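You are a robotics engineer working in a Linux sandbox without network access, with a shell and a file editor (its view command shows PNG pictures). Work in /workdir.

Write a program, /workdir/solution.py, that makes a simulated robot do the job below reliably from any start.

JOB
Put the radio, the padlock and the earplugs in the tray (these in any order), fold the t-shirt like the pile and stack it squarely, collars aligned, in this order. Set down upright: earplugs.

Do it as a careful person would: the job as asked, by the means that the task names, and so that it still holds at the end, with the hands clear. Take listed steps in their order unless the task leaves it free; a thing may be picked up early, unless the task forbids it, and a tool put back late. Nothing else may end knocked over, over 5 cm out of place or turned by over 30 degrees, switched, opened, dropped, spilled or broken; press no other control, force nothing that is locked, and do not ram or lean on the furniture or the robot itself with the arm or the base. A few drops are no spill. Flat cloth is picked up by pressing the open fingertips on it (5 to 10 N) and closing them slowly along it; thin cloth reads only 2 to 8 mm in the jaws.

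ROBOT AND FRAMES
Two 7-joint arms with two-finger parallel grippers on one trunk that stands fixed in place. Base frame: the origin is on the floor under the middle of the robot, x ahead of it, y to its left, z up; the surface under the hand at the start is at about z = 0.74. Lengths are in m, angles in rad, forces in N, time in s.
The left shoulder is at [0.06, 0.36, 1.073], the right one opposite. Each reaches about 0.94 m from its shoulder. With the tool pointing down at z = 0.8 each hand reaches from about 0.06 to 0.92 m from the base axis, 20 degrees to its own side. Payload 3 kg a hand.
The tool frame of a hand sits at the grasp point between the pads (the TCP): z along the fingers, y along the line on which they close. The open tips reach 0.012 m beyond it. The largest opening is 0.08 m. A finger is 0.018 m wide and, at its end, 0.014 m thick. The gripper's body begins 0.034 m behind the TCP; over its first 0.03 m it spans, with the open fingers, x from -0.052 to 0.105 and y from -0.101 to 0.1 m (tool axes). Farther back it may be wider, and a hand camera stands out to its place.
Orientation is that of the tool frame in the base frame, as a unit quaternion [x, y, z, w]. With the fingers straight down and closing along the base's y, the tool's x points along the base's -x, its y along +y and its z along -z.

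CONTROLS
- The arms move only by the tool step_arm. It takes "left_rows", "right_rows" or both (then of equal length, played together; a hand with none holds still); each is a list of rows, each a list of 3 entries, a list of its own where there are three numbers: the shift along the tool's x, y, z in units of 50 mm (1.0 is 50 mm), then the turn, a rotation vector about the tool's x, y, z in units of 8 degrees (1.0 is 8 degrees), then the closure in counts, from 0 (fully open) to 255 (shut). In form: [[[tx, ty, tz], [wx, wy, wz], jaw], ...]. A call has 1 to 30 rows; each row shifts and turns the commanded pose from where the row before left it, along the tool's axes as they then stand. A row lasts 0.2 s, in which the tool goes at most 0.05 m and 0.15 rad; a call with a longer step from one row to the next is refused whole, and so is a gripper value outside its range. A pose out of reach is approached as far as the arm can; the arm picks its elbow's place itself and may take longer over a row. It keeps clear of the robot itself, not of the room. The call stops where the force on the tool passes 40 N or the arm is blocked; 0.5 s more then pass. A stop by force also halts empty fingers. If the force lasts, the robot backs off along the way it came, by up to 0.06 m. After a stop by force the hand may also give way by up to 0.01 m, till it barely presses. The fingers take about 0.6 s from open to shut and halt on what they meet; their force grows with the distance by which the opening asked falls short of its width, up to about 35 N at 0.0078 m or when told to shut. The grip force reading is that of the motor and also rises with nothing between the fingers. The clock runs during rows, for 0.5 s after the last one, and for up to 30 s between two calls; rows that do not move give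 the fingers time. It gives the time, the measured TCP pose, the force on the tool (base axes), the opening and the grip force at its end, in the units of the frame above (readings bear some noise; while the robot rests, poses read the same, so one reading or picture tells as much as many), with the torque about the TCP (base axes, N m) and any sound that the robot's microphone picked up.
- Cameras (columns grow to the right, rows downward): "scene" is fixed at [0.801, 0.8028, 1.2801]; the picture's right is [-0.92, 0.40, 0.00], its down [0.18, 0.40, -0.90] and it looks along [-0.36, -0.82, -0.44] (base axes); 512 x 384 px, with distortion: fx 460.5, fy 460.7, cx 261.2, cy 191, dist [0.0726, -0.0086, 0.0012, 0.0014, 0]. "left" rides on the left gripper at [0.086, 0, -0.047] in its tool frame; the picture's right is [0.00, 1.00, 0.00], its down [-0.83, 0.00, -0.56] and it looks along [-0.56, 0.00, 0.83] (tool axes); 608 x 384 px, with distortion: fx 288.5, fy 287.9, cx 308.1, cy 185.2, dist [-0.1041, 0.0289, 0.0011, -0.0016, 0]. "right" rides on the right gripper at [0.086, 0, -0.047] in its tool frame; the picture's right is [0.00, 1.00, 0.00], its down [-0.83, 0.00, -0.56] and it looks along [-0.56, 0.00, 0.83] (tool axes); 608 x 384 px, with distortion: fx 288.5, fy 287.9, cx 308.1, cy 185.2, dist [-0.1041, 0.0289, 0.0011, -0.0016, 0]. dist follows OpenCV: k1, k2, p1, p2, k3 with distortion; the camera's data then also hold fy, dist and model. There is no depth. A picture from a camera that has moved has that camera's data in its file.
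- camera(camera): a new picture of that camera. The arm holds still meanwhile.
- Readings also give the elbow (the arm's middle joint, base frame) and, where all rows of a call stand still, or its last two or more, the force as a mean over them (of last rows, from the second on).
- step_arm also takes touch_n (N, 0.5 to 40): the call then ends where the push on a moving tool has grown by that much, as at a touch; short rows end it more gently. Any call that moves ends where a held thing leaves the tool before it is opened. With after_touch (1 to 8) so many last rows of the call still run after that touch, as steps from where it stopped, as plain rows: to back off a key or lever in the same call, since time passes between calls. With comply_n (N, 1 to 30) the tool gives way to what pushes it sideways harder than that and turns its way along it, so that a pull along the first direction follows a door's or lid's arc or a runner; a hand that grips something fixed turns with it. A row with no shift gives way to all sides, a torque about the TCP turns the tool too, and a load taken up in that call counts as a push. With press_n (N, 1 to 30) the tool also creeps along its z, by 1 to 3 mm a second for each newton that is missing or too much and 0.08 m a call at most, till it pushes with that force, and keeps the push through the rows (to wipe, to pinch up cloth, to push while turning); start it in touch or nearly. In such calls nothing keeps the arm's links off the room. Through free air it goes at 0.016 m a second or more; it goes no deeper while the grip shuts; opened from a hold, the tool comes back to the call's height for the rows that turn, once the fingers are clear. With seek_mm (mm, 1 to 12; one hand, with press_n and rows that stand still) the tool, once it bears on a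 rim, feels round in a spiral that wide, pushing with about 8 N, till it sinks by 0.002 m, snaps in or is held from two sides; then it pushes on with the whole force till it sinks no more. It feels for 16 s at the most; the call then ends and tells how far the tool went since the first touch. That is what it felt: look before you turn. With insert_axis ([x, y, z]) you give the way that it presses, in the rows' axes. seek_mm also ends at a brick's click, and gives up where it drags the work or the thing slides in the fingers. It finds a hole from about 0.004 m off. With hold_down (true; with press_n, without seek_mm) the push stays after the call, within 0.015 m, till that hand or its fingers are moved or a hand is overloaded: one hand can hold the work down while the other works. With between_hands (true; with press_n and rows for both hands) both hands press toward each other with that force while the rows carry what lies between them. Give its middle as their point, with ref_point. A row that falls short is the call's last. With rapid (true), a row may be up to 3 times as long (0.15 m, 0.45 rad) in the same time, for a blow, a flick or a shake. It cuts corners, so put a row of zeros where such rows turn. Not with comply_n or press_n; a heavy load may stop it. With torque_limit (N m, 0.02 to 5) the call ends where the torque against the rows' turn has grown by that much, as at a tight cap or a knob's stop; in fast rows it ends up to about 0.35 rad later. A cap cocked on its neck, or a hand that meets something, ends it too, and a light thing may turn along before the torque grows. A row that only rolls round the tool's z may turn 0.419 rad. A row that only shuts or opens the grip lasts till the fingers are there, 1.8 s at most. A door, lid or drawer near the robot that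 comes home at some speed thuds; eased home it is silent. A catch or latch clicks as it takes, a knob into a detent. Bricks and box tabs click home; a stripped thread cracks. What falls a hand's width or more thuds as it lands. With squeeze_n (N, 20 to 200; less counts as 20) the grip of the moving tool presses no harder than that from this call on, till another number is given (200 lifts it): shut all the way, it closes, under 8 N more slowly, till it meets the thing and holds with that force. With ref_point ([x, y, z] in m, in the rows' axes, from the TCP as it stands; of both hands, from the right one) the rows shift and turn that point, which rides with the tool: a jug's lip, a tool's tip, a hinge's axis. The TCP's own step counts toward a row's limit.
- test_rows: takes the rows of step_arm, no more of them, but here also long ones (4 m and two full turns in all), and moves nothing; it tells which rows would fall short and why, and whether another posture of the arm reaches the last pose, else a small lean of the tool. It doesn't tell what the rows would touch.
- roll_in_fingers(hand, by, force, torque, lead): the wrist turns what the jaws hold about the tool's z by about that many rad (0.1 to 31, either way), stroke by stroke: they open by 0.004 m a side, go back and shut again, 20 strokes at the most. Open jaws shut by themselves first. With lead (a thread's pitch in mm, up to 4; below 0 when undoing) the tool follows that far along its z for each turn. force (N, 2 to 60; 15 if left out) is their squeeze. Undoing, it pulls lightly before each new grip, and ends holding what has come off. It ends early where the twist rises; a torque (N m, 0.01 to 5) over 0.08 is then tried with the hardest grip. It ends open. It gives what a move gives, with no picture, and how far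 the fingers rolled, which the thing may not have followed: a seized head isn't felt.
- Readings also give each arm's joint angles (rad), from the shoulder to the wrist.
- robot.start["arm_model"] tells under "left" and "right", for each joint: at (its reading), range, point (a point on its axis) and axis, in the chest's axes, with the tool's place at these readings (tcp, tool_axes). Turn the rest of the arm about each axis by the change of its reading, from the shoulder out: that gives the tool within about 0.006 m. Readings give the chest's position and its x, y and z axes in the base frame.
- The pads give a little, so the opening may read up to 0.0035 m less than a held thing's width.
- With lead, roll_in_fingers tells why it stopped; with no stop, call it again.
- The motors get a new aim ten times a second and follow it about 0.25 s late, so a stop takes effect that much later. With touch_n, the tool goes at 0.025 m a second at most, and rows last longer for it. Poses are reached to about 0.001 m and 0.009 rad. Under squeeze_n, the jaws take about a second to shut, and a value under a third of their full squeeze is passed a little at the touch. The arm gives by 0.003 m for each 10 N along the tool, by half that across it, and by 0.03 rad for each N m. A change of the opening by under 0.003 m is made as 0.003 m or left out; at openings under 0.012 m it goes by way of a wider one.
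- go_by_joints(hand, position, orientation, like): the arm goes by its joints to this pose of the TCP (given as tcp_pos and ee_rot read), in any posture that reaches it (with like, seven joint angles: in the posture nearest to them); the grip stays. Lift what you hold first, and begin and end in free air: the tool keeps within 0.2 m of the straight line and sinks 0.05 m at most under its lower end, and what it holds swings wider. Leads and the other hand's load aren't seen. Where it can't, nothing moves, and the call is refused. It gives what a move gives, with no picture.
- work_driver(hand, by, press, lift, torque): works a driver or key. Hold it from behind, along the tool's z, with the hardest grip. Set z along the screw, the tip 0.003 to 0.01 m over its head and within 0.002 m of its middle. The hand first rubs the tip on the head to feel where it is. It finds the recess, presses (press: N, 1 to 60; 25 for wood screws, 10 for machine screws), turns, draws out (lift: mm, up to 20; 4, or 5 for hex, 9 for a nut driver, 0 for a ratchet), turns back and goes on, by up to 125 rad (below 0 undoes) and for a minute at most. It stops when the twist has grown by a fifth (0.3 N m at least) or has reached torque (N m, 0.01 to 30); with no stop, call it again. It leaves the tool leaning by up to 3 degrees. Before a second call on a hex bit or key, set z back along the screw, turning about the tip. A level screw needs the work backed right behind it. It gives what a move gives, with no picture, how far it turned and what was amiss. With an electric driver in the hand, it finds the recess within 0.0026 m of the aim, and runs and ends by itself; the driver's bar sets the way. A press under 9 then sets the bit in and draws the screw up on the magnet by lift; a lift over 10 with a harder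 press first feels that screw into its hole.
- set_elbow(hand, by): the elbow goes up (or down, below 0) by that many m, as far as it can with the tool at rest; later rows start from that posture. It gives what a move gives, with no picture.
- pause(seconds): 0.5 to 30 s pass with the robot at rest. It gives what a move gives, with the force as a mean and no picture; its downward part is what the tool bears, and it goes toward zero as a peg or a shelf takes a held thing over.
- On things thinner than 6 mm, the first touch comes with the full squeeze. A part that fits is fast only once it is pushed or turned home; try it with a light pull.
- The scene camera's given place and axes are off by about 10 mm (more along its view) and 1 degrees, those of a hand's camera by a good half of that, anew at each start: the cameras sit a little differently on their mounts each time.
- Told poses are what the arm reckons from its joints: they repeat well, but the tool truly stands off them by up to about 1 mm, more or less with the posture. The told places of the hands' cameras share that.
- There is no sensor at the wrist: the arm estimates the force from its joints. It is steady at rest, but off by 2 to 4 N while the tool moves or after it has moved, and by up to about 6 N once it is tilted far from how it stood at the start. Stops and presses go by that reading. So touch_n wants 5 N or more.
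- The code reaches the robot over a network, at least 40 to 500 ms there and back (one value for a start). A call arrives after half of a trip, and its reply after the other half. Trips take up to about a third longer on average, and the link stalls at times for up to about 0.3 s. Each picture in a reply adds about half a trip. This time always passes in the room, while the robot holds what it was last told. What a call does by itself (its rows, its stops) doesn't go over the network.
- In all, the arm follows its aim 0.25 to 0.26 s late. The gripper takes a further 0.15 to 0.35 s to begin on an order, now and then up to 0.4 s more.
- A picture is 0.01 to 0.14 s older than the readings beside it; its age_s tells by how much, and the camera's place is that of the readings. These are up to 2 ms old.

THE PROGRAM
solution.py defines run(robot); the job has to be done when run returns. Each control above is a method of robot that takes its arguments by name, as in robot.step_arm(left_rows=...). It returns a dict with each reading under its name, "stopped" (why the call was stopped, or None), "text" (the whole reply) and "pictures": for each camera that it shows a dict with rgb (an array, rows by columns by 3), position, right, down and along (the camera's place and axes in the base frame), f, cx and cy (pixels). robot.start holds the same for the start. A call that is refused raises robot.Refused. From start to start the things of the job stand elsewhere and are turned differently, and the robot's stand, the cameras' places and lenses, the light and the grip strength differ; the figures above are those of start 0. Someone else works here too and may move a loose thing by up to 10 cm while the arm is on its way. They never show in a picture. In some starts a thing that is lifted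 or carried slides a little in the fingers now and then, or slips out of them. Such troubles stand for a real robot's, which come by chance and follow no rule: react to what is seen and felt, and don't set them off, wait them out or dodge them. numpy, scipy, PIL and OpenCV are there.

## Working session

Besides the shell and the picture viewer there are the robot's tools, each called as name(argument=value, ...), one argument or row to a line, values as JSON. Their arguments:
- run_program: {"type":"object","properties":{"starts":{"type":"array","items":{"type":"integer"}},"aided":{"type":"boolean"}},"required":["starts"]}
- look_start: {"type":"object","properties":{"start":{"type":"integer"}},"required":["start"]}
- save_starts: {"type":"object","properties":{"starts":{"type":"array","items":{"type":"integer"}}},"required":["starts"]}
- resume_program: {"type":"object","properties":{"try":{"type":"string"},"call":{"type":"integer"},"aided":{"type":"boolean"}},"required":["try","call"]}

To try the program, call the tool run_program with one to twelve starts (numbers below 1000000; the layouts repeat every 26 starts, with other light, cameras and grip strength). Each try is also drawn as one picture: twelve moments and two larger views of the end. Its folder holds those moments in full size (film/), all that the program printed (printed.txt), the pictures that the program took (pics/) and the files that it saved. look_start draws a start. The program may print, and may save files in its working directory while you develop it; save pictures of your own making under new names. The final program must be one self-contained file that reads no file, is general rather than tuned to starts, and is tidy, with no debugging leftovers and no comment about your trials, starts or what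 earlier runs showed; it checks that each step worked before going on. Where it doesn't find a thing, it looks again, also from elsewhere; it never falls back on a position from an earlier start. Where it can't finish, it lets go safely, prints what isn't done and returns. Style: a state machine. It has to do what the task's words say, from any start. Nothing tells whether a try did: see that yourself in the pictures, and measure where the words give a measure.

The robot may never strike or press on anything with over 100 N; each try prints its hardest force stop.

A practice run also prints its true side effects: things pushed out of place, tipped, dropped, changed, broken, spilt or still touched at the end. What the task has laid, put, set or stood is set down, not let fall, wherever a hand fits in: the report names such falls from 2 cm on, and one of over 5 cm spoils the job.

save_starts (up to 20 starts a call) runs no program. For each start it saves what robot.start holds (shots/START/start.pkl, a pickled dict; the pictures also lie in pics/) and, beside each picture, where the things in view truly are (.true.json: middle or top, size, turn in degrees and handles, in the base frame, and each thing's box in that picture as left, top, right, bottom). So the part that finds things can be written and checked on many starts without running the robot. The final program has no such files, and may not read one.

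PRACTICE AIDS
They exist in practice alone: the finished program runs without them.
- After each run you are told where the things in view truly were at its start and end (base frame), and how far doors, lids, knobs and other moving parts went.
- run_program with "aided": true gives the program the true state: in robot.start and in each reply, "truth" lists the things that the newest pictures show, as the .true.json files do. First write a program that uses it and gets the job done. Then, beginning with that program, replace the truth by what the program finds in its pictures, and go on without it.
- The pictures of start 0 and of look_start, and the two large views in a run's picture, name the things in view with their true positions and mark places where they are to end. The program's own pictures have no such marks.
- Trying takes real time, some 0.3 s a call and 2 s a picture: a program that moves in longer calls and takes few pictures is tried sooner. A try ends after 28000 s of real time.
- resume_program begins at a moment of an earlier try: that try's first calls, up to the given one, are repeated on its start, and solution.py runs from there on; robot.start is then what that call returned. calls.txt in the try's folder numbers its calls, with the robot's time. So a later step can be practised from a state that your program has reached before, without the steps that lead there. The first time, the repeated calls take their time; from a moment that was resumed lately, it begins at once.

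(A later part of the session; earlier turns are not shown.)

```bash
cd /workdir && cat src/j_job.py src/f_shirt.py
```

```text
# ---------------------------------------------------------------- the state machine

class Job:
    """Each state does one step, checks it and returns the state that comes next."""

    LIMITS = {"survey": 3, "choose_item": 40, "pick_item": 36, "place_item": 30, "aim_item": 10, "check_item": 36,
              "read_shirt": 120, "tow_tip": 6, "take_tip": 10, "hoist": 14, "take_second": 14, "take_pair": 12, "open_out": 20,
              "shake_out": 14, "fold_side": 30, "shift_shirt": 24, "line_up": 36, "slide_packet": 14, "pull_pile": 8,
              "push_pile": 8, "stack": 6, "check_stack": 8, "return_pile": 16}
    OPENING = ("hoist", "take_second", "take_pair", "open_out", "shake_out")

    def __init__(self, robot):
        self.body = Body(robot)
        self.shoulders = {h: arm.shoulder for h, arm in self.body.arms.items()}
        self.cloth = ClothMoves(self.body)
        self.table = self.tray = self.pile = self.heap = self.way = None
        self.shirt = self.tow = self.tail = self.sheet = self.packet = self.home = self.stopover = self.goal = None
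        self.folds, self.shakes, self.margin = 0, 0, 0.02
        self.items, self.stowed, self.given_up = {}, set(), set()
        self.visits, self.troubles = Counter(), Counter()
        self.laid_out = self.halved = self.stacked = self.ending = False

    def run(self, state="survey"):
        while state != "finish":
            state = self.step(state)
        self.finish()

    def step(self, state):
        self.visits[state] += 1
        if self.visits[state] > self.LIMITS.get(state, 4):
            return self.give_up()
        try:
            return getattr(self, state)()
        except (Trouble, self.body.robot.Refused) as trouble:
            return self.recover(state, trouble)

    def recover(self, state, trouble):
        print(f"{state}: {trouble}")
        if state in self.OPENING and any(self.cloth.holds(h) and self.body.pose(h)[2] > TABLE_Z + 0.1 for h in HANDS):
            return "hoist"
        if state in ("fold_half", "stack"):
            self.cloth.put_back()
        self.let_go()
        if state in ("survey", "check_stack", "return_pile"):
            return state
        if state == "read_shirt":
            self.troubles["t-shirt"] += 1
            return state if self.troubles["t-shirt"] < 5 else self.give_up()
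        if state.endswith("_item") and self.way:
            self.troubles[self.way.kind.name] += 1
            if self.troubles[self.way.kind.name] > 6:
                self.given_up.add(self.way.kind.name)
            return "choose_item" if state == "check_item" else "check_item"
        return "read_shirt"

    def give_up(self):
        """End the job, after pushing the pile back if that has been moved."""
        ended, self.ending = self.ending, True
        if self.visits["hoist"] > self.LIMITS["hoist"]:
            self.cloth.put_back()
        self.let_go()
        return "return_pile" if self.home and not ended else "finish"

    def let_go(self):
        """Set down whatever the hands hold, open them and lift them clear."""
        for hand in HANDS:
            if self.body.jaws[hand] == 255 and self.body.gap(hand) > 0.001:
                self.body.move({hand: [raised(self.body.pose(hand), 0.013)]}, touch_n=6, lean=False)
                self.body.grip({hand: self.body.gap(hand) + 0.02}, rows=3)
        for hand in HANDS:
            here = self.body.pose(hand)
            if here[2] < TABLE_Z + 0.14:
                self.body.move({hand: [raised(here, 0.15)]}, speed=0.12)

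    def finish(self):
        self.let_go()
        missing = [f"the {kind.name} not in the tray" for kind in ITEMS if kind.name not in self.stowed]
        missing += [] if self.stacked else ["the t-shirt not folded and stacked"]
        print("Not done: " + ", ".join(missing) if missing else "Done.")

    # ------------------------------------------------------------ looking

    def go(self, hand, goals, twist=0.0):
        """Bring the empty hand through free air to the first of these poses it can get to; tell whether it did."""
        body, solids = self.body, [s for s in (self.tray, self.pile, self.heap) if s is not None]
        here = body.pose(hand)
        for goal in goals:
            joints = body.posture(hand, goal, twist, solids)
            if joints is None:
                continue
            if here[2] < TABLE_Z + 0.16:
                body.travel({hand: [raised(here, 0.17)]})
            if np.linalg.norm(goal - here) < 0.15 and np.abs(joints - body.joints(hand)).max() < 0.3:
                body.travel({hand: [goal]})
                return True
            for inward in (0.0, 0.1, 0.1):
                here = body.pose(hand)
                if inward and body.walls:
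                    normal = min(body.walls, key=lambda w: here[:2] @ w[0] - w[1])[0]
                    body.travel({hand: [here + np.r_[inward * normal, 0, 0, 0, 0]]})
                if body.swing_room(hand, joints, solids) > 0.008:
                    if body.swing(hand, goal, joints):
                        return True
                    break
        return False

    def park(self, hand, far=False):
        """Draw the hand back to its own side, and farther out if need be."""
        here, home = self.body.pose(hand), self.shoulders[hand][:2]
        spots = [home + (ahead, SIDE[hand] * out) for ahead, out in ((0.3, 0.27), (0.36, 0.04), (0.36, -0.04), (0.3, -0.14))]
        spots = spots if far else spots[1:]
        if np.linalg.norm(here[:2] - spots[0]) > 0.1 or here[2] < TABLE_Z + 0.19:
            self.go(hand, [pose(spot, 0.34, np.clip(here[3], -1.5, 1.5)) for spot in spots])

    def overlook(self, xy, height=0.3, hands=None):
        """A picture from above a place, by a hand that can get there; None if neither can."""
        for hand in hands or sorted(HANDS, key=lambda h: np.linalg.norm(self.shoulders[h][:2] - xy)):
            bearing = angle_of(xy - self.shoulders[hand][:2])
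            yaws = [self.body.pose(hand)[3]] + [bearing - SIDE[hand] * k * 0.8 for k in range(4)]
            goals = [aimed(xy, height, yaw, pitch) for pitch in (-0.35, -0.15, 0.05, 0.25) for yaw in yaws]
            goals = [g for g in goals if self.body.arms[hand].fits(g[:3], g, self.body.walls)]
            if goals:
                self.make_way(hand, xy)
                if self.go(hand, goals):
                    return self.body.look(hand)
        return None

    def make_way(self, hand, *places):
        """Park the other hand if it is near where this one is going."""
        line = np.concatenate([np.linspace(self.body.pose(hand)[:2], xy, 10) for xy in places])
        if np.linalg.norm(line - self.body.pose(OTHER[hand])[:2], axis=1).min() < 0.4:
            self.park(OTHER[hand], far=(SIDE[OTHER[hand]] * line[:, 1]).max() > 0.2)

    def survey(self):
        """Find the table and its walls, calibrate the hand cameras, and find all things of the job."""
        body, start = self.body, self.body.robot.start
        first = self.visits["survey"] == 1
        views = [body.view(start["pictures"][h], h) for h in HANDS] if first else [body.look(h) for h in HANDS]
        ahead = 0.42 + 0.06 * (self.visits["survey"] - 1)
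        vantages = (("left", (ahead, 0.16), 0.58, 0.0, -0.25), ("right", (ahead, -0.25), 0.58, 0.0, -0.25),
                    ("left", (ahead + 0.16, 0.25), 0.4, -1.3, -0.15), ("left", (ahead + 0.08, 0.3), 0.42, 1.2, -0.15),
                    ("left", (ahead, 0.44), 0.42, 0.0, -0.1), ("right", (ahead + 0.12, -0.2), 0.4, 1.3, -0.15),
                    ("right", (ahead + 0.08, -0.2), 0.42, -0.7, -0.15))
        for number, (hand, xy, height, yaw, pitch) in enumerate(vantages):
            if self.go(hand, [pose(np.add(xy, shift), height, yaw, pitch) for shift in ((0, 0), (-0.06, 0.1))]):
                views.append(body.look(hand))
            if number < 2:
                body.walls = Table(views, self.shoulders.values()).walls
        for view in views:
            view.mount(np.zeros(6))
        body.mounts = calibrate(views, Grid((0.2, -0.8), (1.2, 0.9), 0.003))
        for view in views:
            view.mount(body.mounts[view.hand])
        self.table = Table(views, self.shoulders.values())
        body.walls = self.table.walls
        self.tray, self.pile = find_tray(views), find_pile(views)
        if self.tray is None or self.pile is None:
            raise Trouble("the tray or the pile is not in view")
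        self.heap = find_heap(views, self.table, self.pile)
        self.items = {kind.name: kind.find(views, self.table) for kind in ITEMS}
        return "choose_item"

    # ------------------------------------------------------------ things into the tray

    def solids(self, but=None):
        others = [k.whole(self.items[k.name]) for k in ITEMS if k is not but and self.items[k.name] is not None]
        return [s for s in (self.tray, self.pile, self.heap) if s is not None] + others

    def contents(self, but):
        return [k.whole(self.items[k.name]) for k in ITEMS if k is not but and k.name in self.stowed]

    def search(self, kind):
        """Look for a thing from above where it was last seen, then along the whole table."""
        last = self.items[kind.name]
        middle = self.table.across(self.tray.centre)
        places = [] if last is None else [last.centre]
        for xy in places + [self.table.place(0.22, middle + across) for across in (0.05, 0.35, 0.65)]:
            view = self.overlook(xy, 0.36)
            box = view and kind.find([view], self.table)
            if box is not None:
                return kind.find([view], self.table, box.centre) or box
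        return None

    def aim(self, way, state):
        """Choose the transfer's place in the tray."""
        slots = tray_slots(self.body, way, self.tray, self.contents(way.kind), self.table)
        return workable(self.body, way, state, slots, TRAY_FLOOR, self.solids(way.kind))

    def transfers(self, kind):
        """Transfers into the tray, then those to a spot where the other hand can take over."""
        box, solids = self.items[kind.name], self.solids(kind)
        hands = sorted(HANDS, key=lambda h: np.linalg.norm(self.shoulders[h][:2] - self.tray.centre))
        for hand in hands:
            if np.linalg.norm(self.shoulders[hand][:2] - self.tray.centre) < 0.9:
                yield from (way for way, state in grasps(self.body, hand, kind, box, solids) if self.aim(way, state))
        for way, state in grasps(self.body, hands[1], kind, box, solids):
            if workable(self.body, way, state, handover_spots(way, self.table, solids, self.shoulders), 0.0, solids):
                yield way

    def plan(self, kind):
        """The handiest transfer; after repeated trouble with a thing, a different one."""
        skipped = 3 * max(0, self.troubles[kind.name] - 1)
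        return next(itertools.islice(self.transfers(kind), skipped, None), None) or next(self.transfers(kind), None)

    def choose_item(self):
        todo = [kind for kind in ITEMS if kind.name not in self.stowed | self.given_up]
        for kind in todo:
            if self.items[kind.name] is None:
                self.items[kind.name] = self.search(kind)
            self.way = self.items[kind.name] and self.plan(kind)
            if self.way:
                return "pick_item"
        self.given_up.update(kind.name for kind in todo)
        return "read_shirt"

    def pick_item(self):
        body, way = self.body, self.way
        hand, kind = way.hand, way.kind
        self.make_way(hand, way.grasp[:2], way.goal.centre)
        if not self.go(hand, [way.above(way.ENTRY, body.walls)], way.twist):
            raise Trouble(f"no free way to the {kind.name}")
        body.travel({hand: [way.above(way.HOVER, body.walls)]}, opening=way.opening, lean=False)
        box = self.items[kind.name] = kind.find([body.look(hand)], self.table, way.box.centre)
        if box is None:
            self.items[kind.name] = way.box
            return "check_item"
        box.angle = way.box.angle + (wrap(box.angle - way.box.angle) if kind.tail else 0.0)
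        if np.linalg.norm(box.centre - way.box.centre) > 0.012 or abs(box.angle - way.box.angle) > 0.15:
            return "choose_item"
        way.grasp[:4], way.box = way.holding(box)[:4], box
        body.travel({hand: way.descent()}, speed=0.15, lean=False)
        body.move({hand: [way.grasp]}, speed=0.05, touch_n=8, lean=False)
        if body.pose(hand)[2] > way.grasp[2] + 0.006:
            raise Trouble(f"the fingers met something beside the {kind.name}")
        body.grip({hand: 0.0})
        if not self.holds(way):
            raise Trouble(f"the {kind.name} is not in the grip")
        return "place_item"

    def holds(self, way):
        return abs(self.body.gap(way.hand) - 2 * way.kind.half[1]) < 0.008

    def look_past(self, way):
        """A picture by the hand that holds the thing, with the thing itself left out."""
        view, here = self.body.look(way.hand), self.body.pose(way.hand)
        corners = rectangle(way.goal.centre, way.goal.angle, way.kind.half + 0.006)
        view.hide([at(c, here[2] - way.grasp[2] + h) for c in corners for h in (-0.004, way.kind.height + 0.004)])
        return view

    def place_item(self):
        body, way = self.body, self.way
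        hand, kind = way.hand, way.kind
        for goal in way.carry(self.solids(kind)):
            if not (body.move({hand: [goal]}, speed=0.17, lean=False) and self.holds(way)):
                raise Trouble(f"the {kind.name} did not arrive")
        way.grasp, way.box = way.holding(way.goal), way.goal
        if way.floor and not tray_stands(self.look_past(way), self.tray):
            return "aim_item"
        landing = way.landing()
        body.move({hand: [landing - (0, 0, 0.006, 0, 0, 0)]}, speed=0.05, touch_n=6, lean=False)
        if not self.holds(way):
            raise Trouble(f"the {kind.name} left the grip")
        if body.pose(hand)[2] > landing[2] + 0.008:
            return "aim_item"
        body.grip({hand: 2 * kind.half[1] + 0.012}, rows=3)
        self.items[kind.name] = way.goal
        body.travel({hand: [raised(landing, way.HOVER)]}, speed=0.15, lean=False)
        return "check_item"

    def aim_item(self):
        """With the thing in the hand, look at the tray from higher up and choose the place in it anew."""
        body, way = self.body, self.way
        body.move({way.hand: [raised(way.grasp, 0.22)]}, speed=0.15, lean=False)
        self.tray = find_tray([self.look_past(way)], self.tray) or self.tray
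        if not self.aim(way, (body.pose(way.hand), body.joints(way.hand))):
            raise Trouble(f"no place in the tray for the {way.kind.name}")
        return "place_item"

    def check_item(self):
        """See where the thing last handled is now."""
        kind, hand = self.way.kind, self.way.hand
        view = self.body.look(hand)
        box = kind.find([view], self.table, self.body.pose(hand)[:2], floor=TRAY_FLOOR) or self.search(kind)
        if box is None or self.items[kind.name] is not self.way.goal or self.way.goal.distance(box.centre) > -0.005:
            self.items[kind.name] = box
        if box is None:
            self.given_up.add(kind.name)
        elif self.tray.distance(self.items[kind.name].corners).max() < 0.0:
            self.stowed.add(kind.name)
        return "choose_item"


# ---------------------------------------------------------------- the t-shirt

OVERHANG, RUN_UP, SLANT = 0.04, 0.03, 0.25
LIFTING = ((0.01, 0, 0.068), (0.035, 0, 0.12), (0.07, 0, 0.17), (0.1, 0, 0.285))
LAYING = ((0.17, 0, 0.285), (0.16, 0, 0.25), (0.13, 0, 0.22), (0.09, 0, 0.19), (0.04, 0, 0.15), (0.0, 0, 0.1), (-0.02, 0, 0.072))
TURNOVER = ((0.68, 0.2), (0.2, 0.215), (-0.28, 0.2), (-0.62, 0.15), (-0.83, 0.1), (-0.98, 0.055), (-1.06, 0.033))


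class Shirt:
    """The t-shirt as it shows from above: its outline, its tips and its straight edges."""

    LENGTH, HALF = 0.48, 0.176

    def __init__(self, views, table, centre, solids, height=0.004):
        self.grid = grid = Grid.around(centre, 0.5, 0.002)
        for view, solid in itertools.product(views, solids):
            view.hide([at(c, h) for c in rectangle(solid.centre, solid.angle, solid.half + 0.008)
                       for h in (0.0, solid.height)])
        self.tops = [view.top(grid, height, table.covers(grid)) for view in views]
        self.seen = np.any([top.seen for top in self.tops], 0)
        bare = np.any([top.seen & ~self.fabric(top) for top in self.tops], 0)
        parts = blobs(opened(closed(self.seen & ~bare, 1), 1), 0.008 / grid.step ** 2)
        if not parts:
            raise Trouble("the t-shirt is not in view")
        self.mask = filled(parts[0])
        self.outline = grid.outline(self.mask)
        self.centre, self.area = grid.xy[self.mask].mean(0), grid.area(self.mask)

    @staticmethod
    def fabric(top):
        blue = top.seen & (top.blueness - top.redness > 0.13) & (top.blueness > 0.19)
        emblem = top.seen & (top.redness > 0.12) & (top.blueness < 0.0) & grown(opened(blue, 2), 0.02 / top.grid.step)
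        return blue | grown(opened(emblem, 1), 1)

    def tips(self, radius=0.022):
        """The corners of the outline, each with the direction from it into the cloth and how blunt it is."""
        kernel = disk(radius / self.grid.step).astype(np.float32)
        cover = cv2.filter2D((self.mask | ~self.seen).astype(np.float32), -1, kernel / kernel.sum())
        cover = self.grid.read(cover, self.outline)
        corners = (cover == ndimage.minimum_filter1d(cover, int(0.06 / self.grid.step), mode="wrap")) & (cover < 0.46)
        inner = self.grid.xy[self.mask]
        return [(tip, unit(inner[np.linalg.norm(inner - tip, axis=1) < radius].mean(0) - tip), blunt)
                for tip, blunt in zip(self.outline[corners], cover[corners])]

    def tip(self, merit):
        """The corner of most merit, of which the sharper ones get a little more, and the way into the cloth."""
        tips = self.tips()
        if not tips:
            raise Trouble("the t-shirt shows no tip")
        return max(tips, key=lambda t: merit(t[0]) - 0.25 * t[2])[:2]

    def reach(self, origin, way, offsets):
        """How far the cloth reaches from origin along way, on parallel lines so far to the left."""
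        steps = np.arange(-0.3, 0.6, 0.001)
        points = origin + np.asarray(offsets)[:, None, None] * left_of(way) + steps[:, None] * way
        return np.where(self.grid.read(self.mask, points) > 0.5, steps, -0.3).max(1)

    def edge(self, origin, way, first, last):
        """A stretch of the edge that faces way: its distance, its turn and how far it strays from straight."""
        offsets = np.linspace(first, last, 24)
        reach = self.reach(origin, way, offsets)
        slope = np.median((reach[12:] - reach[:12]) / (offsets[12:] - offsets[:12]))
        rest = reach - slope * (offsets - offsets.mean())
        return np.median(rest), -math.atan(slope), np.percentile(np.abs(rest - np.median(rest)), 90)

    def body(self, inward, length):
        """The box from the edge nearest the robot over so much of both sides; None unless all three are straight."""
        along = inward
        for _ in range(3):
            left, right = (self.outline[np.argmax(self.outline @ (side * left_of(along) - along))] for side in (1, -1))
            along = -left_of(unit(left - right))
        origin, half = (left + right) / 2, np.linalg.norm(left - right) / 2
        for _ in range(3):
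            across = left_of(along)
            near = self.edge(origin, -along, -0.8 * half, 0.8 * half)
            left, right = self.edge(origin, across, -length, -0.03), self.edge(origin, -across, 0.03, length)
            origin, half = origin - near[0] * along + (left[0] - right[0]) / 2 * across, (left[0] + right[0]) / 2
            turns = np.array([near[1], left[1], right[1]])
            along = heading(angle_of(along) + np.average(turns, weights=np.square([1.6 * half, length, length])))
        if half < 0.05 or max(near[2], left[2], right[2]) > 0.018 or np.ptp(turns) > 0.5 or along @ inward < 0.6:
            return None
        end = self.reach(origin, along, np.linspace(-0.07, 0.07, 15)).max()
        return Solid(origin + end / 2 * along, angle_of(along), (end / 2, half), 0.0)

    def printed(self):
        """The print, from a view that shows its words if there is one; None where it does not show."""
        marks = [mark for mark in (lettering(top, self.mask) for top in self.tops) if mark]
        return min(marks, key=lambda mark: mark.angle is None, default=None)

    def neck(self, box):
        """The point midway between the collar's two tips at the far end of a box; None unless both show."""
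        offsets = np.arange(-0.12, 0.1201, 0.002)
        reach = ndimage.uniform_filter1d(self.reach(box.centre, box.along, offsets), 3)
        peak = sum(np.minimum(reach - np.roll(reach, shift), 0.012) for shift in (-9, 9))
        pairs = [(min(peak[i], peak[j]) + (reach[i] + reach[j]) / 2 - np.median(reach[i + 12:j - 11]), i, j)
                 for i in range(9, 60) for j in range(i + 46, min(i + 60, len(offsets) - 9))
                 if abs(reach[i] - reach[j]) < 0.025]
        relief, i, j = max(pairs, default=(0, 0, 0))
        return box.point((reach[i] + reach[j]) / 2, (offsets[i] + offsets[j]) / 2) if relief > 0.014 else None

    def midline(self, box):
        """The box moved and turned so that its axis runs midway between the cloth's two sides."""
        stations = np.linspace(0.03 - box.half[0], box.half[0] - 0.06, 24)
        left, right = (self.reach(box.centre, side * left_of(box.along), -side * stations) for side in (1, -1))
        shown = left + right > 0.14
        if shown.sum() < 8:
            return box
        slope, offset = np.polyfit(stations[shown], (left - right)[shown] / 2, 1)
        return Solid(box.point(0, offset), box.angle + math.atan(slope), box.half, box.height)

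    def corner(self, way):
        """The point of the outline that lies farthest along way."""
        return self.outline[np.argmax(self.outline @ way)]

    def packet(self):
        """The box of the t-shirt folded in half, pointing toward its collar; None if it is not such a packet."""
        box, mark = box_around(self.grid, self.mask, 0.03), self.printed()
        if mark is None or mark.angle is None or not 0.08 < box.half[1] < box.half[0] < 0.15 or self.area < 3 * box.half.prod():
            return None
        box = box.fitted(self.grid, np.where(self.mask, 1, -1) * self.seen, free=True)
        quarters = round(wrap(mark.angle - box.angle) / QUARTER)
        return Solid(box.centre, wrap(box.angle + quarters * QUARTER), np.roll(box.half, quarters), box.height)
```

```bash
cd /workdir && cat src/a_head.py src/c_arm.py; cat dev/t.py dev/k1.py dev/k2.py
```

```text
"""Put the radio, padlock and earplugs in the tray, then fold the t-shirt and stack it on the pile."""
import itertools
import math
import time
from collections import Counter

import cv2
import numpy as np
from scipy import ndimage
from scipy.optimize import least_squares, minimize
from scipy.spatial.transform import Rotation

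HANDS = ("left", "right")
OTHER = {"left": "right", "right": "left"}
SIDE = {"left": 1.0, "right": -1.0}
TABLE_Z = 0.74
UP = np.array([0.0, 0.0, 1.0])
FINGERS_DOWN = np.diag([-1.0, 1.0, -1.0])
QUARTER = math.pi / 2


class Trouble(Exception):
    """A step could not be carried out."""


# ---------------------------------------------------------------- geometry

def turn(vector):
    """Rotation matrix of a rotation vector."""
    x, y, z = vector
    angle = math.sqrt(x * x + y * y + z * z)
    if angle < 1e-15:
        return np.eye(3)
    k = np.array([[0.0, -z, y], [z, 0.0, -x], [-y, x, 0.0]]) / angle
    return np.eye(3) + math.sin(angle) * k + (1 - math.cos(angle)) * (k @ k)


def turn_vector(matrix):
    return Rotation.from_matrix(matrix).as_rotvec()


def wrap(angle, period=2 * math.pi):
    return (angle + period / 2) % period - period / 2


def heading(angle):
    return np.array([math.cos(angle), math.sin(angle)])


def angle_of(v):
    return math.atan2(v[1], v[0])


def unit(v):
    return np.asarray(v, float) / max(np.linalg.norm(v), 1e-9)


def left_of(v):
    return np.array([-v[1], v[0]])


def at(xy, height):
    """The point over xy at a height above the table."""
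    return np.array([xy[0], xy[1], TABLE_Z + height])


def pose(xy, height, yaw=0.0, pitch=0.0, roll=0.0):
    """Fingers down, the camera looking along yaw; pitch swings the fingers the way it looks, roll to its left."""
    return np.array([xy[0], xy[1], TABLE_Z + height, yaw, pitch, roll])


def aimed(xy, height, yaw, pitch):
    """The pose from which the hand's camera has a place on the table in the middle of its picture."""
    ahead = -0.086 * math.cos(pitch) - 0.047 * math.sin(pitch)
    ahead += (height + 0.047 * math.cos(pitch) - 0.086 * math.sin(pitch)) * math.tan(pitch + 0.54)
    return pose(xy - ahead * heading(yaw), height, yaw, pitch)


def raised(p, height):
    """The same pose at another height above the table."""
    return np.r_[p[:2], TABLE_Z + height, p[3:]]


def tool_axes(p):
    return turn((0, 0, p[3])) @ turn((p[5], -p[4], 0)) @ FINGERS_DOWN


def rectangle(centre, angle, half):
    along = heading(angle)
    return np.array([centre + i * half[0] * along + j * half[1] * left_of(along)
                     for i, j in ((1, 1), (-1, 1), (-1, -1), (1, -1))])


def disk(radius):
    r = max(1, int(round(radius)))
    return cv2.getStructuringElement(cv2.MORPH_ELLIPSE, (2 * r + 1, 2 * r + 1))


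def opened(mask, radius):
    return cv2.morphologyEx(mask.astype(np.uint8), cv2.MORPH_OPEN, disk(radius)) > 0


def closed(mask, radius):
    return cv2.morphologyEx(mask.astype(np.uint8), cv2.MORPH_CLOSE, disk(radius)) > 0


def grown(mask, radius):
    return cv2.distanceTransform((~mask).astype(np.uint8), cv2.DIST_L2, 5) <= radius + 0.01


def shrunk(mask, radius):
    return ~grown(~mask, radius)


def filled(mask):
    outlines, _ = cv2.findContours(mask.astype(np.uint8), cv2.RETR_EXTERNAL, cv2.CHAIN_APPROX_SIMPLE)
    return cv2.drawContours(np.zeros(mask.shape, np.uint8), outlines, -1, 1, cv2.FILLED) > 0


def hull(mask):
    outline = cv2.convexHull(cv2.findNonZero(mask.astype(np.uint8)))
    return cv2.fillConvexPoly(np.zeros(mask.shape, np.uint8), outline, 1) > 0


def blobs(mask, least=1):
    """The connected parts of a mask with at least so many pixels, largest first."""
    count, labels, stats, _ = cv2.connectedComponentsWithStats(mask.astype(np.uint8))
    order = sorted(range(1, count), key=lambda i: -stats[i, cv2.CC_STAT_AREA])
    return [labels == i for i in order if stats[i, cv2.CC_STAT_AREA] >= least]



# ---------------------------------------------------------------- arms

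class Arm:
    """One arm's kinematics, to foresee whether it reaches a pose and where its links will pass."""

    SPAN = 0.692
    HAND_BALLS = np.array([(x, y, -0.05, 0.017) for x in (-0.017, 0.017) for y in (-0.086, 0.086)]
                          + [(0, y, -0.08, 0.032) for y in (-0.07, 0.07)]
                          + [(0.088, 0, -0.055, 0.022), (-0.032, 0, -0.058, 0.024), (0.05, 0, -0.125, 0.04),
                             (0, 0, -0.14, 0.055), (0, 0, -0.207, 0.062), (0, 0, -0.255, 0.05)])

    def __init__(self, model, chest, chest_axes):
        chest, chest_axes = np.array(chest), np.array(chest_axes)
        self.zero, self.limits = np.array(model["at"]), np.array(model["range"])
        self.points = chest + np.array(model["point"]) @ chest_axes
        self.axes = np.array([unit(a) for a in np.array(model["axis"]) @ chest_axes])
        self.tcp = chest + np.array(model["tcp"]) @ chest_axes
        self.tool = (np.array(model["tool_axes"]) @ chest_axes).T
        self.shoulder = self.points[1]
        self.cross = np.array([np.cross(np.eye(3), a) for a in self.axes])

    def forward(self, joints):
        """The TCP, the tool's axes, and a point on and the direction of each joint's axis."""
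        angles = (joints - self.zero)[:, None, None]
        turns = np.eye(3) + np.sin(angles) * self.cross + (1 - np.cos(angles)) * (self.cross @ self.cross)
        rotation, shift = np.eye(3), np.zeros(3)
        points, axes = np.empty((7, 3)), np.empty((7, 3))
        for i in range(7):
            points[i], axes[i] = rotation @ self.points[i] + shift, rotation @ self.axes[i]
            rotation = rotation @ turns[i]
            shift = points[i] - rotation @ self.points[i]
        return rotation @ self.tcp + shift, rotation @ self.tool, points, axes

    def advance(self, joints, goal, free=np.ones(7), rounds=5):
        """The joints after the least motion of the free ones to a pose, and the arm's balls there; or None."""
        axes_wanted = tool_axes(goal)
        for _ in range(rounds):
            tcp, tool, points, axes = self.forward(joints)
            spin = axes_wanted @ tool.T
            error = np.r_[goal[:3] - tcp, 0.5 * (spin - spin.T)[[2, 0, 1], [1, 2, 0]]]
            if np.abs(error).max() < 0.002:
                inside = (joints > self.limits[:, 0] - 0.005) & (joints < self.limits[:, 1] + 0.005)
                return (joints, self.balls(tcp, tool, points, axes)) if inside.all() else None
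            jacobian = np.r_[np.cross(axes, tcp - points).T, axes.T] * free
            step = jacobian.T @ np.linalg.solve(jacobian @ jacobian.T + 1e-4 * np.eye(6), error)
            joints = joints + step * min(1.0, 0.5 / np.abs(step).max())
        return None

    def posture(self, goal, twist=0.0):
        """Joints for a pose with the elbow up, twisted to the left by so much; or None."""
        bearing = angle_of(goal[:2] - self.shoulder[:2])
        seed = np.array([bearing + twist, 0.3, -twist, 1.9, 0.0, 0.9, goal[3] - bearing])
        seed[[0, 2, 6]] *= np.sign(self.axes[[0, 2, 6], 2])
        reached = self.advance(seed, goal, np.array([1, 1, 0, 1, 1, 1, 1]), 20)
        return reached and reached[0]

    def balls(self, tcp, tool, points, axes):
        """Balls (x, y, z, radius) that wrap the hand, the forearm and the elbow."""
        elbow, wrist = points[3], points[5]
        links = [(*elbow - 0.04 * axes[3], 0.07), (*elbow + 0.04 * axes[3], 0.07), (*(2 * elbow + wrist) / 3, 0.075),
                 (*wrist, 0.065), (*wrist - 0.075 * axes[5], 0.056), (*(elbow + 2 * wrist) / 3 - 0.07 * axes[5], 0.05)]
        return np.r_[np.c_[tcp + self.HAND_BALLS[:, :3] @ tool.T, self.HAND_BALLS[:, 3]], links]

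    def wrist(self, places, p):
        """Where the wrist's centre and its bulge would be with the TCP at these places, turned like pose p."""
        along = tool_axes(p)[:, 2]
        flange = places - 0.207 * along
        back = self.shoulder - flange
        back -= (back @ along)[..., None] * along
        back /= np.linalg.norm(back, axis=-1, keepdims=True)
        return flange + 0.088 * back, flange + 0.088 * back + 0.075 * back @ np.cross(np.eye(3), along)

    def span(self, p):
        """How far the wrist's centre is from the shoulder in a pose."""
        return np.linalg.norm(self.wrist(p[:3], p)[0] - self.shoulder)

    def fits(self, places, p, walls):
        """A quick guess at whether the arm has reach and room with its TCP at these places."""
        centre, bulge = self.wrist(places, p)
        roomy = [bulge[..., :2] @ normal - offset > 0.065 for normal, offset in walls]
        return np.all(roomy + [np.linalg.norm(centre - self.shoulder, axis=-1) < self.SPAN], 0)

    def leaned(self, p):
        """The pose with the fingers swung outward by as little as brings it within reach."""
        if self.span(p) <= self.SPAN:
            return p
        outward = np.r_[0, 0, 0, 0, heading(angle_of(p[:2] - self.shoulder[:2]) - p[3])]
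        low, high = 0.0, 1.25
        for _ in range(9):
            middle = (low + high) / 2
            low, high = (low, middle) if self.span(p + middle * outward) <= self.SPAN else (middle, high)
        return p + high * outward

    def lean(self, p):
        """By how much the fingers have to swing outward to reach a pose."""
        return np.linalg.norm(self.leaned(p) - p)

    def yaws(self, xy, yaw, period=2 * math.pi):
        """All yaws equal to this one up to the period that the last joint can take over xy."""
        bearing = angle_of(np.asarray(xy) - self.shoulder[:2])
        low, high = np.sort(self.limits[6] * self.axes[6, 2] / abs(self.axes[6, 2])) + bearing
        first = low + 0.1 + (yaw - low - 0.1) % period
        return list(np.arange(first, high - 0.1, period))


class Body:
    """Both arms: their readings, their moves and their cameras."""

    def __init__(self, robot):
        self.robot, self.reply = robot, robot.start
        start = robot.start
        self.arms = {h: Arm(start["arm_model"][h], start["chest position"], start["chest axes"]) for h in HANDS}
        self.jaws = {h: self.counts(self.gap(h)) for h in HANDS}
        self.mounts = {h: np.zeros(6) for h in HANDS}
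        self.greens = dict.fromkeys(HANDS)
        self.walls = []

    @staticmethod
    def counts(opening):
        return int(np.clip(round(255 * (1 - opening / 0.08)), 0, 255))

    def gap(self, hand):
        return self.reply[hand + "_finger_gap"]

    def joints(self, hand):
        return np.array(self.reply[hand + "_joint angles"], float)

    def axes(self, hand):
        return Rotation.from_quat(self.reply[hand + "_ee_rot"]).as_matrix()

    def pose(self, hand):
        axes = self.axes(hand)
        lean = unit(axes[:2, 2]) * math.acos(np.clip(-axes[2, 2], -1, 1))
        yaw = angle_of((turn((lean[1], -lean[0], 0)).T @ axes @ FINGERS_DOWN)[:, 0])
        arm = self.arms[hand]
        rough = (angle_of(self.reply[hand + "_tcp_pos"][:2] - arm.shoulder[:2])
                 + self.joints(hand)[6] * np.sign(arm.axes[6, 2]))
        yaw = rough + wrap(yaw - rough)
        return np.r_[self.reply[hand + "_tcp_pos"], yaw, lean @ heading(yaw), lean @ left_of(heading(yaw))]

    def balls(self, hand):
        """Balls round the arm as it stands, with one for the fingers."""
        arm = self.arms[hand]
        return np.r_[arm.balls(*arm.forward(self.joints(hand))), [(*self.pose(hand)[:3], 0.02 + self.gap(hand) / 2)]]

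    def view(self, picture, hand):
        view = View(picture, hand, self.gap(hand), self.greens[hand])
        view.mount(self.mounts[hand])
        for ball in self.balls(OTHER[hand]):
            view.hide_ball(ball[:3], ball[3] + 0.015)
        self.greens[hand] = view.green
        return view

    def look(self, hand):
        return self.view(self.robot.camera(camera=hand)["pictures"][hand], hand)

    def sample(self, paths, shift, spin, lean=True, starts=None):
        """Cut the hands' paths, which have equally many waypoints, into common steps no longer than given."""
        hands = list(paths)
        corners = np.array([[(starts or {}).get(h, self.pose(h)), *paths[h]] for h in hands]).swapaxes(0, 1)

        def cost(a, b):
            gap = b - a
            return max(np.linalg.norm(gap[:, :3], axis=1).max() / shift, np.linalg.norm(gap[:, 3:], axis=1).max() / spin)

        def fitted(poses):
            return np.array([self.arms[h].leaned(p) for h, p in zip(hands, poses)]) if lean else poses

        steps, last = [], corners[0]
        for goal in corners[1:]:
            first, goal = last, fitted(goal)
            count = max(1, math.ceil(cost(first, goal) - 1e-6))
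            for share in np.arange(1, count + 1) / count:
                here = fitted(first + (goal - first) * share)
                parts = max(1, math.ceil(cost(last, here) - 1e-6))
                steps += [last + (here - last) * i / parts for i in range(1, parts + 1)]
                last = here
        return {h: [s[i] for s in steps] for i, h in enumerate(hands)}

    def foresee(self, hand, path, start=None, lean=True, solids=()):
        """The least room left to walls and solids along a path, and the pose and joints at its end."""
        first, joints = start or (self.pose(hand), self.joints(hand))
        steps = self.sample({hand: path}, 0.05, 0.25, lean, {hand: first})[hand]
        rooms = []
        for step in [first] + steps:
            reached = self.arms[hand].advance(joints, step)
            if reached is None:
                return -1.0, None
            joints, balls = reached
            rooms.append(self.room(balls, solids))
        return self.least(rooms), (steps[-1], joints)

    @staticmethod
    def least(rooms):
        """The least of these rooms, but for a first stretch on which the arm only gets out of a tight place."""
        first = next((i for i in range(1, len(rooms)) if rooms[i] < rooms[i - 1] - 0.001), len(rooms) - 1)
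        return min(rooms[first:])

    def room(self, balls, solids):
        """The least room between balls and the table, the walls with what may hang on them, and solids."""
        bottoms = balls[:, 2] - balls[:, 3] - TABLE_Z
        trim = np.where(balls[:, 2] + balls[:, 3] > TABLE_Z + 0.11, 0.018, -0.008)
        return min([bottoms.min() + 0.003]
                   + [(balls[:, :2] @ normal - offset - balls[:, 3] - trim).min() for normal, offset in self.walls]
                   + [np.maximum(s.distance(balls[:, :2]) - balls[:, 3], bottoms - s.height + 0.007).min() for s in solids])

    def shoulder_room(self, hand, joints):
        """How near an arm with these joints comes to the middle of a shoulder."""
        balls = self.arms[hand].balls(*self.arms[hand].forward(joints))
        return min((np.linalg.norm(balls[:, :3] - arm.shoulder, axis=1) - balls[:, 3]).min() for arm in self.arms.values())

    def posture(self, hand, goal, twist, solids):
        """Joints for a pose in which the arm is clear of walls and solids; or None."""
        arm = self.arms[hand]
        joints = arm.posture(goal, twist)
        return None if joints is None or self.room(arm.balls(*arm.forward(joints)), solids) < 0.01 else joints

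    def play(self, steps, jaws, **options):
        """Send the steps as rows; tell whether the hands got to the last one."""
        count = len(next(iter(steps.values())))
        for first in range(0, count, 30):
            rows = {}
            for hand, poses in steps.items():
                place, axes = self.pose(hand)[:3], self.axes(hand)
                rows[hand + "_rows"] = []
                for p, jaw in zip(poses[first:first + 30], jaws[hand][first:]):
                    shift, spin = axes.T @ (p[:3] - place), turn_vector(axes.T @ tool_axes(p))
                    rows[hand + "_rows"].append([(shift / 0.05).tolist(), (spin / math.radians(8)).tolist(), int(jaw)])
                    place, axes, self.jaws[hand] = p[:3], tool_axes(p), int(jaw)
            self.reply = self.robot.step_arm(**rows, **options)
            ends = {h: poses[:first + 30][-1] for h, poses in steps.items()}
            if self.reply["stopped"] or any(np.linalg.norm(self.pose(h)[:3] - p[:3]) > 0.007
                                            or abs(self.pose(h)[3] - p[3]) > 0.06 for h, p in ends.items()):
                return False
        return True

    def move(self, paths, speed=0.22, spin=0.68, opening=None, lean=True, **options):
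        """Move the hands along their waypoints together; tell whether they arrived."""
        steps = self.sample(paths, 0.2 * speed, 0.2 * spin, lean)
        if speed > 0.22 or spin > 0.68:
            options["rapid"] = True
        jaws = {h: [self.jaws[h] if opening is None else self.counts(opening)] * len(steps[h]) for h in steps}
        return self.play(steps, jaws, **options)

    def travel(self, paths, **options):
        """A move through free air, which has to arrive."""
        if not self.move(paths, **options):
            raise Trouble(f"the arm did not get there ({self.reply['stopped'] or 'out of reach'})")

    def swing_room(self, hand, joints, solids=()):
        """The least room on the way to these joints when all of them turn evenly."""
        arm, first = self.arms[hand], self.joints(hand)
        way = np.linspace(first, joints, 3 + int(np.abs(joints - first).max() / 0.25))
        return self.least([self.room(arm.balls(*arm.forward(q)), solids) for q in way])

    def swing(self, hand, goal, joints):
        """Go to a pose by the joints, in the posture given; tell whether the robot had a way there."""
        try:
            self.reply = self.robot.go_by_joints(hand=hand, position=goal[:3].tolist(), like=joints.tolist(),
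                                                 orientation=Rotation.from_matrix(tool_axes(goal)).as_quat().tolist())
        except self.robot.Refused:
            return False
        if self.reply["stopped"] or np.linalg.norm(self.pose(hand)[:3] - goal[:3]) > 0.01:
            raise Trouble(f"the arm did not get there ({self.reply['stopped']})")
        return True

    def grip(self, openings, rows=1, **options):
        self.jaws.update({h: self.counts(width) for h, width in openings.items()})
        still = {h + "_rows": [[[0, 0, 0], [0, 0, 0], self.jaws[h]]] * rows for h in openings}
        self.reply = self.robot.step_arm(**still, **options)

def T(s, tag=""):
    t = s.body.robot.truth.get("blue t-shirt")
    if t and s.table and "own_corners" in t:
        K = np.array(t["own_corners"] + [t["neck"]])
        log("   SHIRT", tag, np.c_[K[:, :2], K[:, 2] - TABLE_Z].round(3).tolist(), "open", t["lies_open"], "top", t["top_z"], "c", t["centre"][:2], "PILE", [(x["centre"][:2], x["yaw"]) for k, x in sorted(s.body.robot.truth.items()) if k.startswith("folded")])
_step2 = Job.step
def step2_(s, state):
    nxt = _step2(s, state)
    B = lambda b: (b.centre.round(3), (2 * b.half).round(3), round(b.angle, 3)) if isinstance(b, Solid) else b
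    if state in ("read_shirt", "line_up", "check_stack", "return_pile"):
        try:
            T(s, "-> " + nxt)
            log("   area", s.shirt and round(s.shirt.area, 4), "sheet", B(s.sheet), "packet", B(s.packet), "pile", B(s.pile), "goal", B(getattr(s, "goal", None)), s.stacked)
        except Exception as e: log("dbg", repr(e))
    if time.time() - T0 > CAP and nxt not in ("stack", "check_stack", "return_pile") or time.time() - T0 > CAP + 450: return "finish"
    return nxt
Job.step = step2_
CAP = 2400
Job.margin = 0.02; Job.stopover = Job.home = Job.goal = Job.tail = None; Job.shakes = 0; Job.laid_out = Job.ending = Job.halved = False
SLIPS = {}; CARRIES = Counter()
_carry = ClothMoves.carry
def carry_(s, paths, **o):
    spy = s.body.robot
    CARRIES[spy.state] += 1
    for (x, y), (state, nth, hand) in SLIPS.items():
        if np.linalg.norm(np.array(HOME0[0]) - (x, y)) < 0.03 and (spy.state, CARRIES[spy.state]) == (state, nth):
            log("FORCED SLIP", hand)
            s.body.jaws[hand] = 150
            s.body.move(paths, **o)
            s.body.grip({hand: 0.0})
            raise Trouble("the cloth left the fingers")
    return _carry(s, paths, **o)
ClothMoves.carry = carry_
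HOME0 = []
_survey = Job.survey
def survey_(s):
    r = _survey(s); HOME0[:] = [s.pile.centre]; return r
Job.survey = survey_
# log the true place of the pile's bodies at each waypoint of stacking and pushing
def tr(body, tag):
    body.robot.camera(camera="scene"); t = body.robot.truth["blue t-shirt"]; K = np.array(t["own_corners"] + [t["neck"]])
    log("   AT", tag, "hem/neck", np.c_[K[[0, 1, 4], :2], K[[0, 1, 4], 2] - TABLE_Z].round(3).tolist(), "c", t["centre"][:2], "PILE", [(x["centre"], x["yaw"]) for k, x in sorted(body.robot.truth.items()) if k.startswith("folded")])
_carry2 = ClothMoves.carry
def carry2(s, paths, **o):
    if s.body.robot.state != "stack": return _carry2(s, paths, **o)
    n = len(paths["left"])
    if n < 5:
        _carry2(s, paths, **o); tr(s.body, "carried"); return
    if FINE:
        paths = {h: [(s.body.pose(h) + p[0]) / 2, p[0], (p[0] + p[1]) / 2, *p[1:]] for h, p in paths.items()}; n += 2
    for a in range(n):
        _carry2(s, {h: p[a:a + 1] for h, p in paths.items()}, **o); tr(s.body, a)
ClothMoves.carry = carry2
BENCH = {360.5: ("043_start33", 176, "stack"), 388.6: ("043_start32", 204, "stack")}
FINE = False
def probe(s):
    body = s.body
    def PT(tag):
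        body.robot.camera(camera="scene"); log("   P", tag, [(x["centre"], x["yaw"], x["tilt"]) for k, x in sorted(body.robot.truth.items()) if k.startswith("folded")])
    def push(h, lean, speed, stepwise, length=0.05, look=False):
        forward = wrap(s.pile.angle, QUARTER); way = heading(forward + QUARTER)
        touch, facing = s.cloth.contact(s.pile, way)
        start = pose(touch - 0.014 * heading(facing) - RUN_UP * way, h, wrap(facing) - math.pi, -lean)
        log("PUSH", h, lean, speed, stepwise)
        s.go("left", [raised(start, 0.17)])
        body.travel({"left": [raised(start, 0.09)]}, speed=0.35, opening=0.08); body.move({"left": [start]}, speed=0.1)
        d = np.r_[way, 0, 0, 0, 0]
        for x in (np.arange(0.024, RUN_UP + length, 0.012) if stepwise else [RUN_UP + length]):
            if not body.move({"left": [start + x * d]}, speed=speed):
                log(body.reply["stopped"]); log(body.reply["text"][-700:])
                break
        PT("end")
        if look:
            tip = body.pose("left")[:2]
            if s.go("right", [pose(tip + (dx, dy), hh, yw, pt) for dx, dy, hh, yw, pt in ((-0.17, -0.04, 0.1, 0.15, 0.6), (-0.17, -0.08, 0.12, 0.3, 0.5), (-0.16, -0.12, 0.14, 0.5, 0.4), (-0.14, -0.2, 0.16, 0.8, 0.4))]): body.look("right")
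            s.park("right")
        here = body.pose("left")
        body.travel({"left": [here - 0.02 * d, raised(here - 0.02 * d, 0.17)]})
        s.pile = s.pile.shifted(max(0, (here - start)[:2] @ way - RUN_UP) * way)
    for a in TRIALS: push(*a)
    return "finish"
Job.return_pile = probe
TRIALS = [(0.021, 0.6, 0.07, True, 0.05, True), (0.021, 0.6, 0.07, False, 0.05, True), (0.018, 0.6, 0.07, False, 0.05), (0.021, 0.6, 0.03, False, 0.05)]

TRIALS = [(0.021, 0.6, 0.07, False, 0.05, True), (0.021, 0.6, 0.03, False, 0.04), (0.021, 0.3, 0.07, False, 0.04), (0.018, 0.0, 0.07, False, 0.04)]
BENCH = {360.5: ("043_start33", 176, "return_pile")}
```

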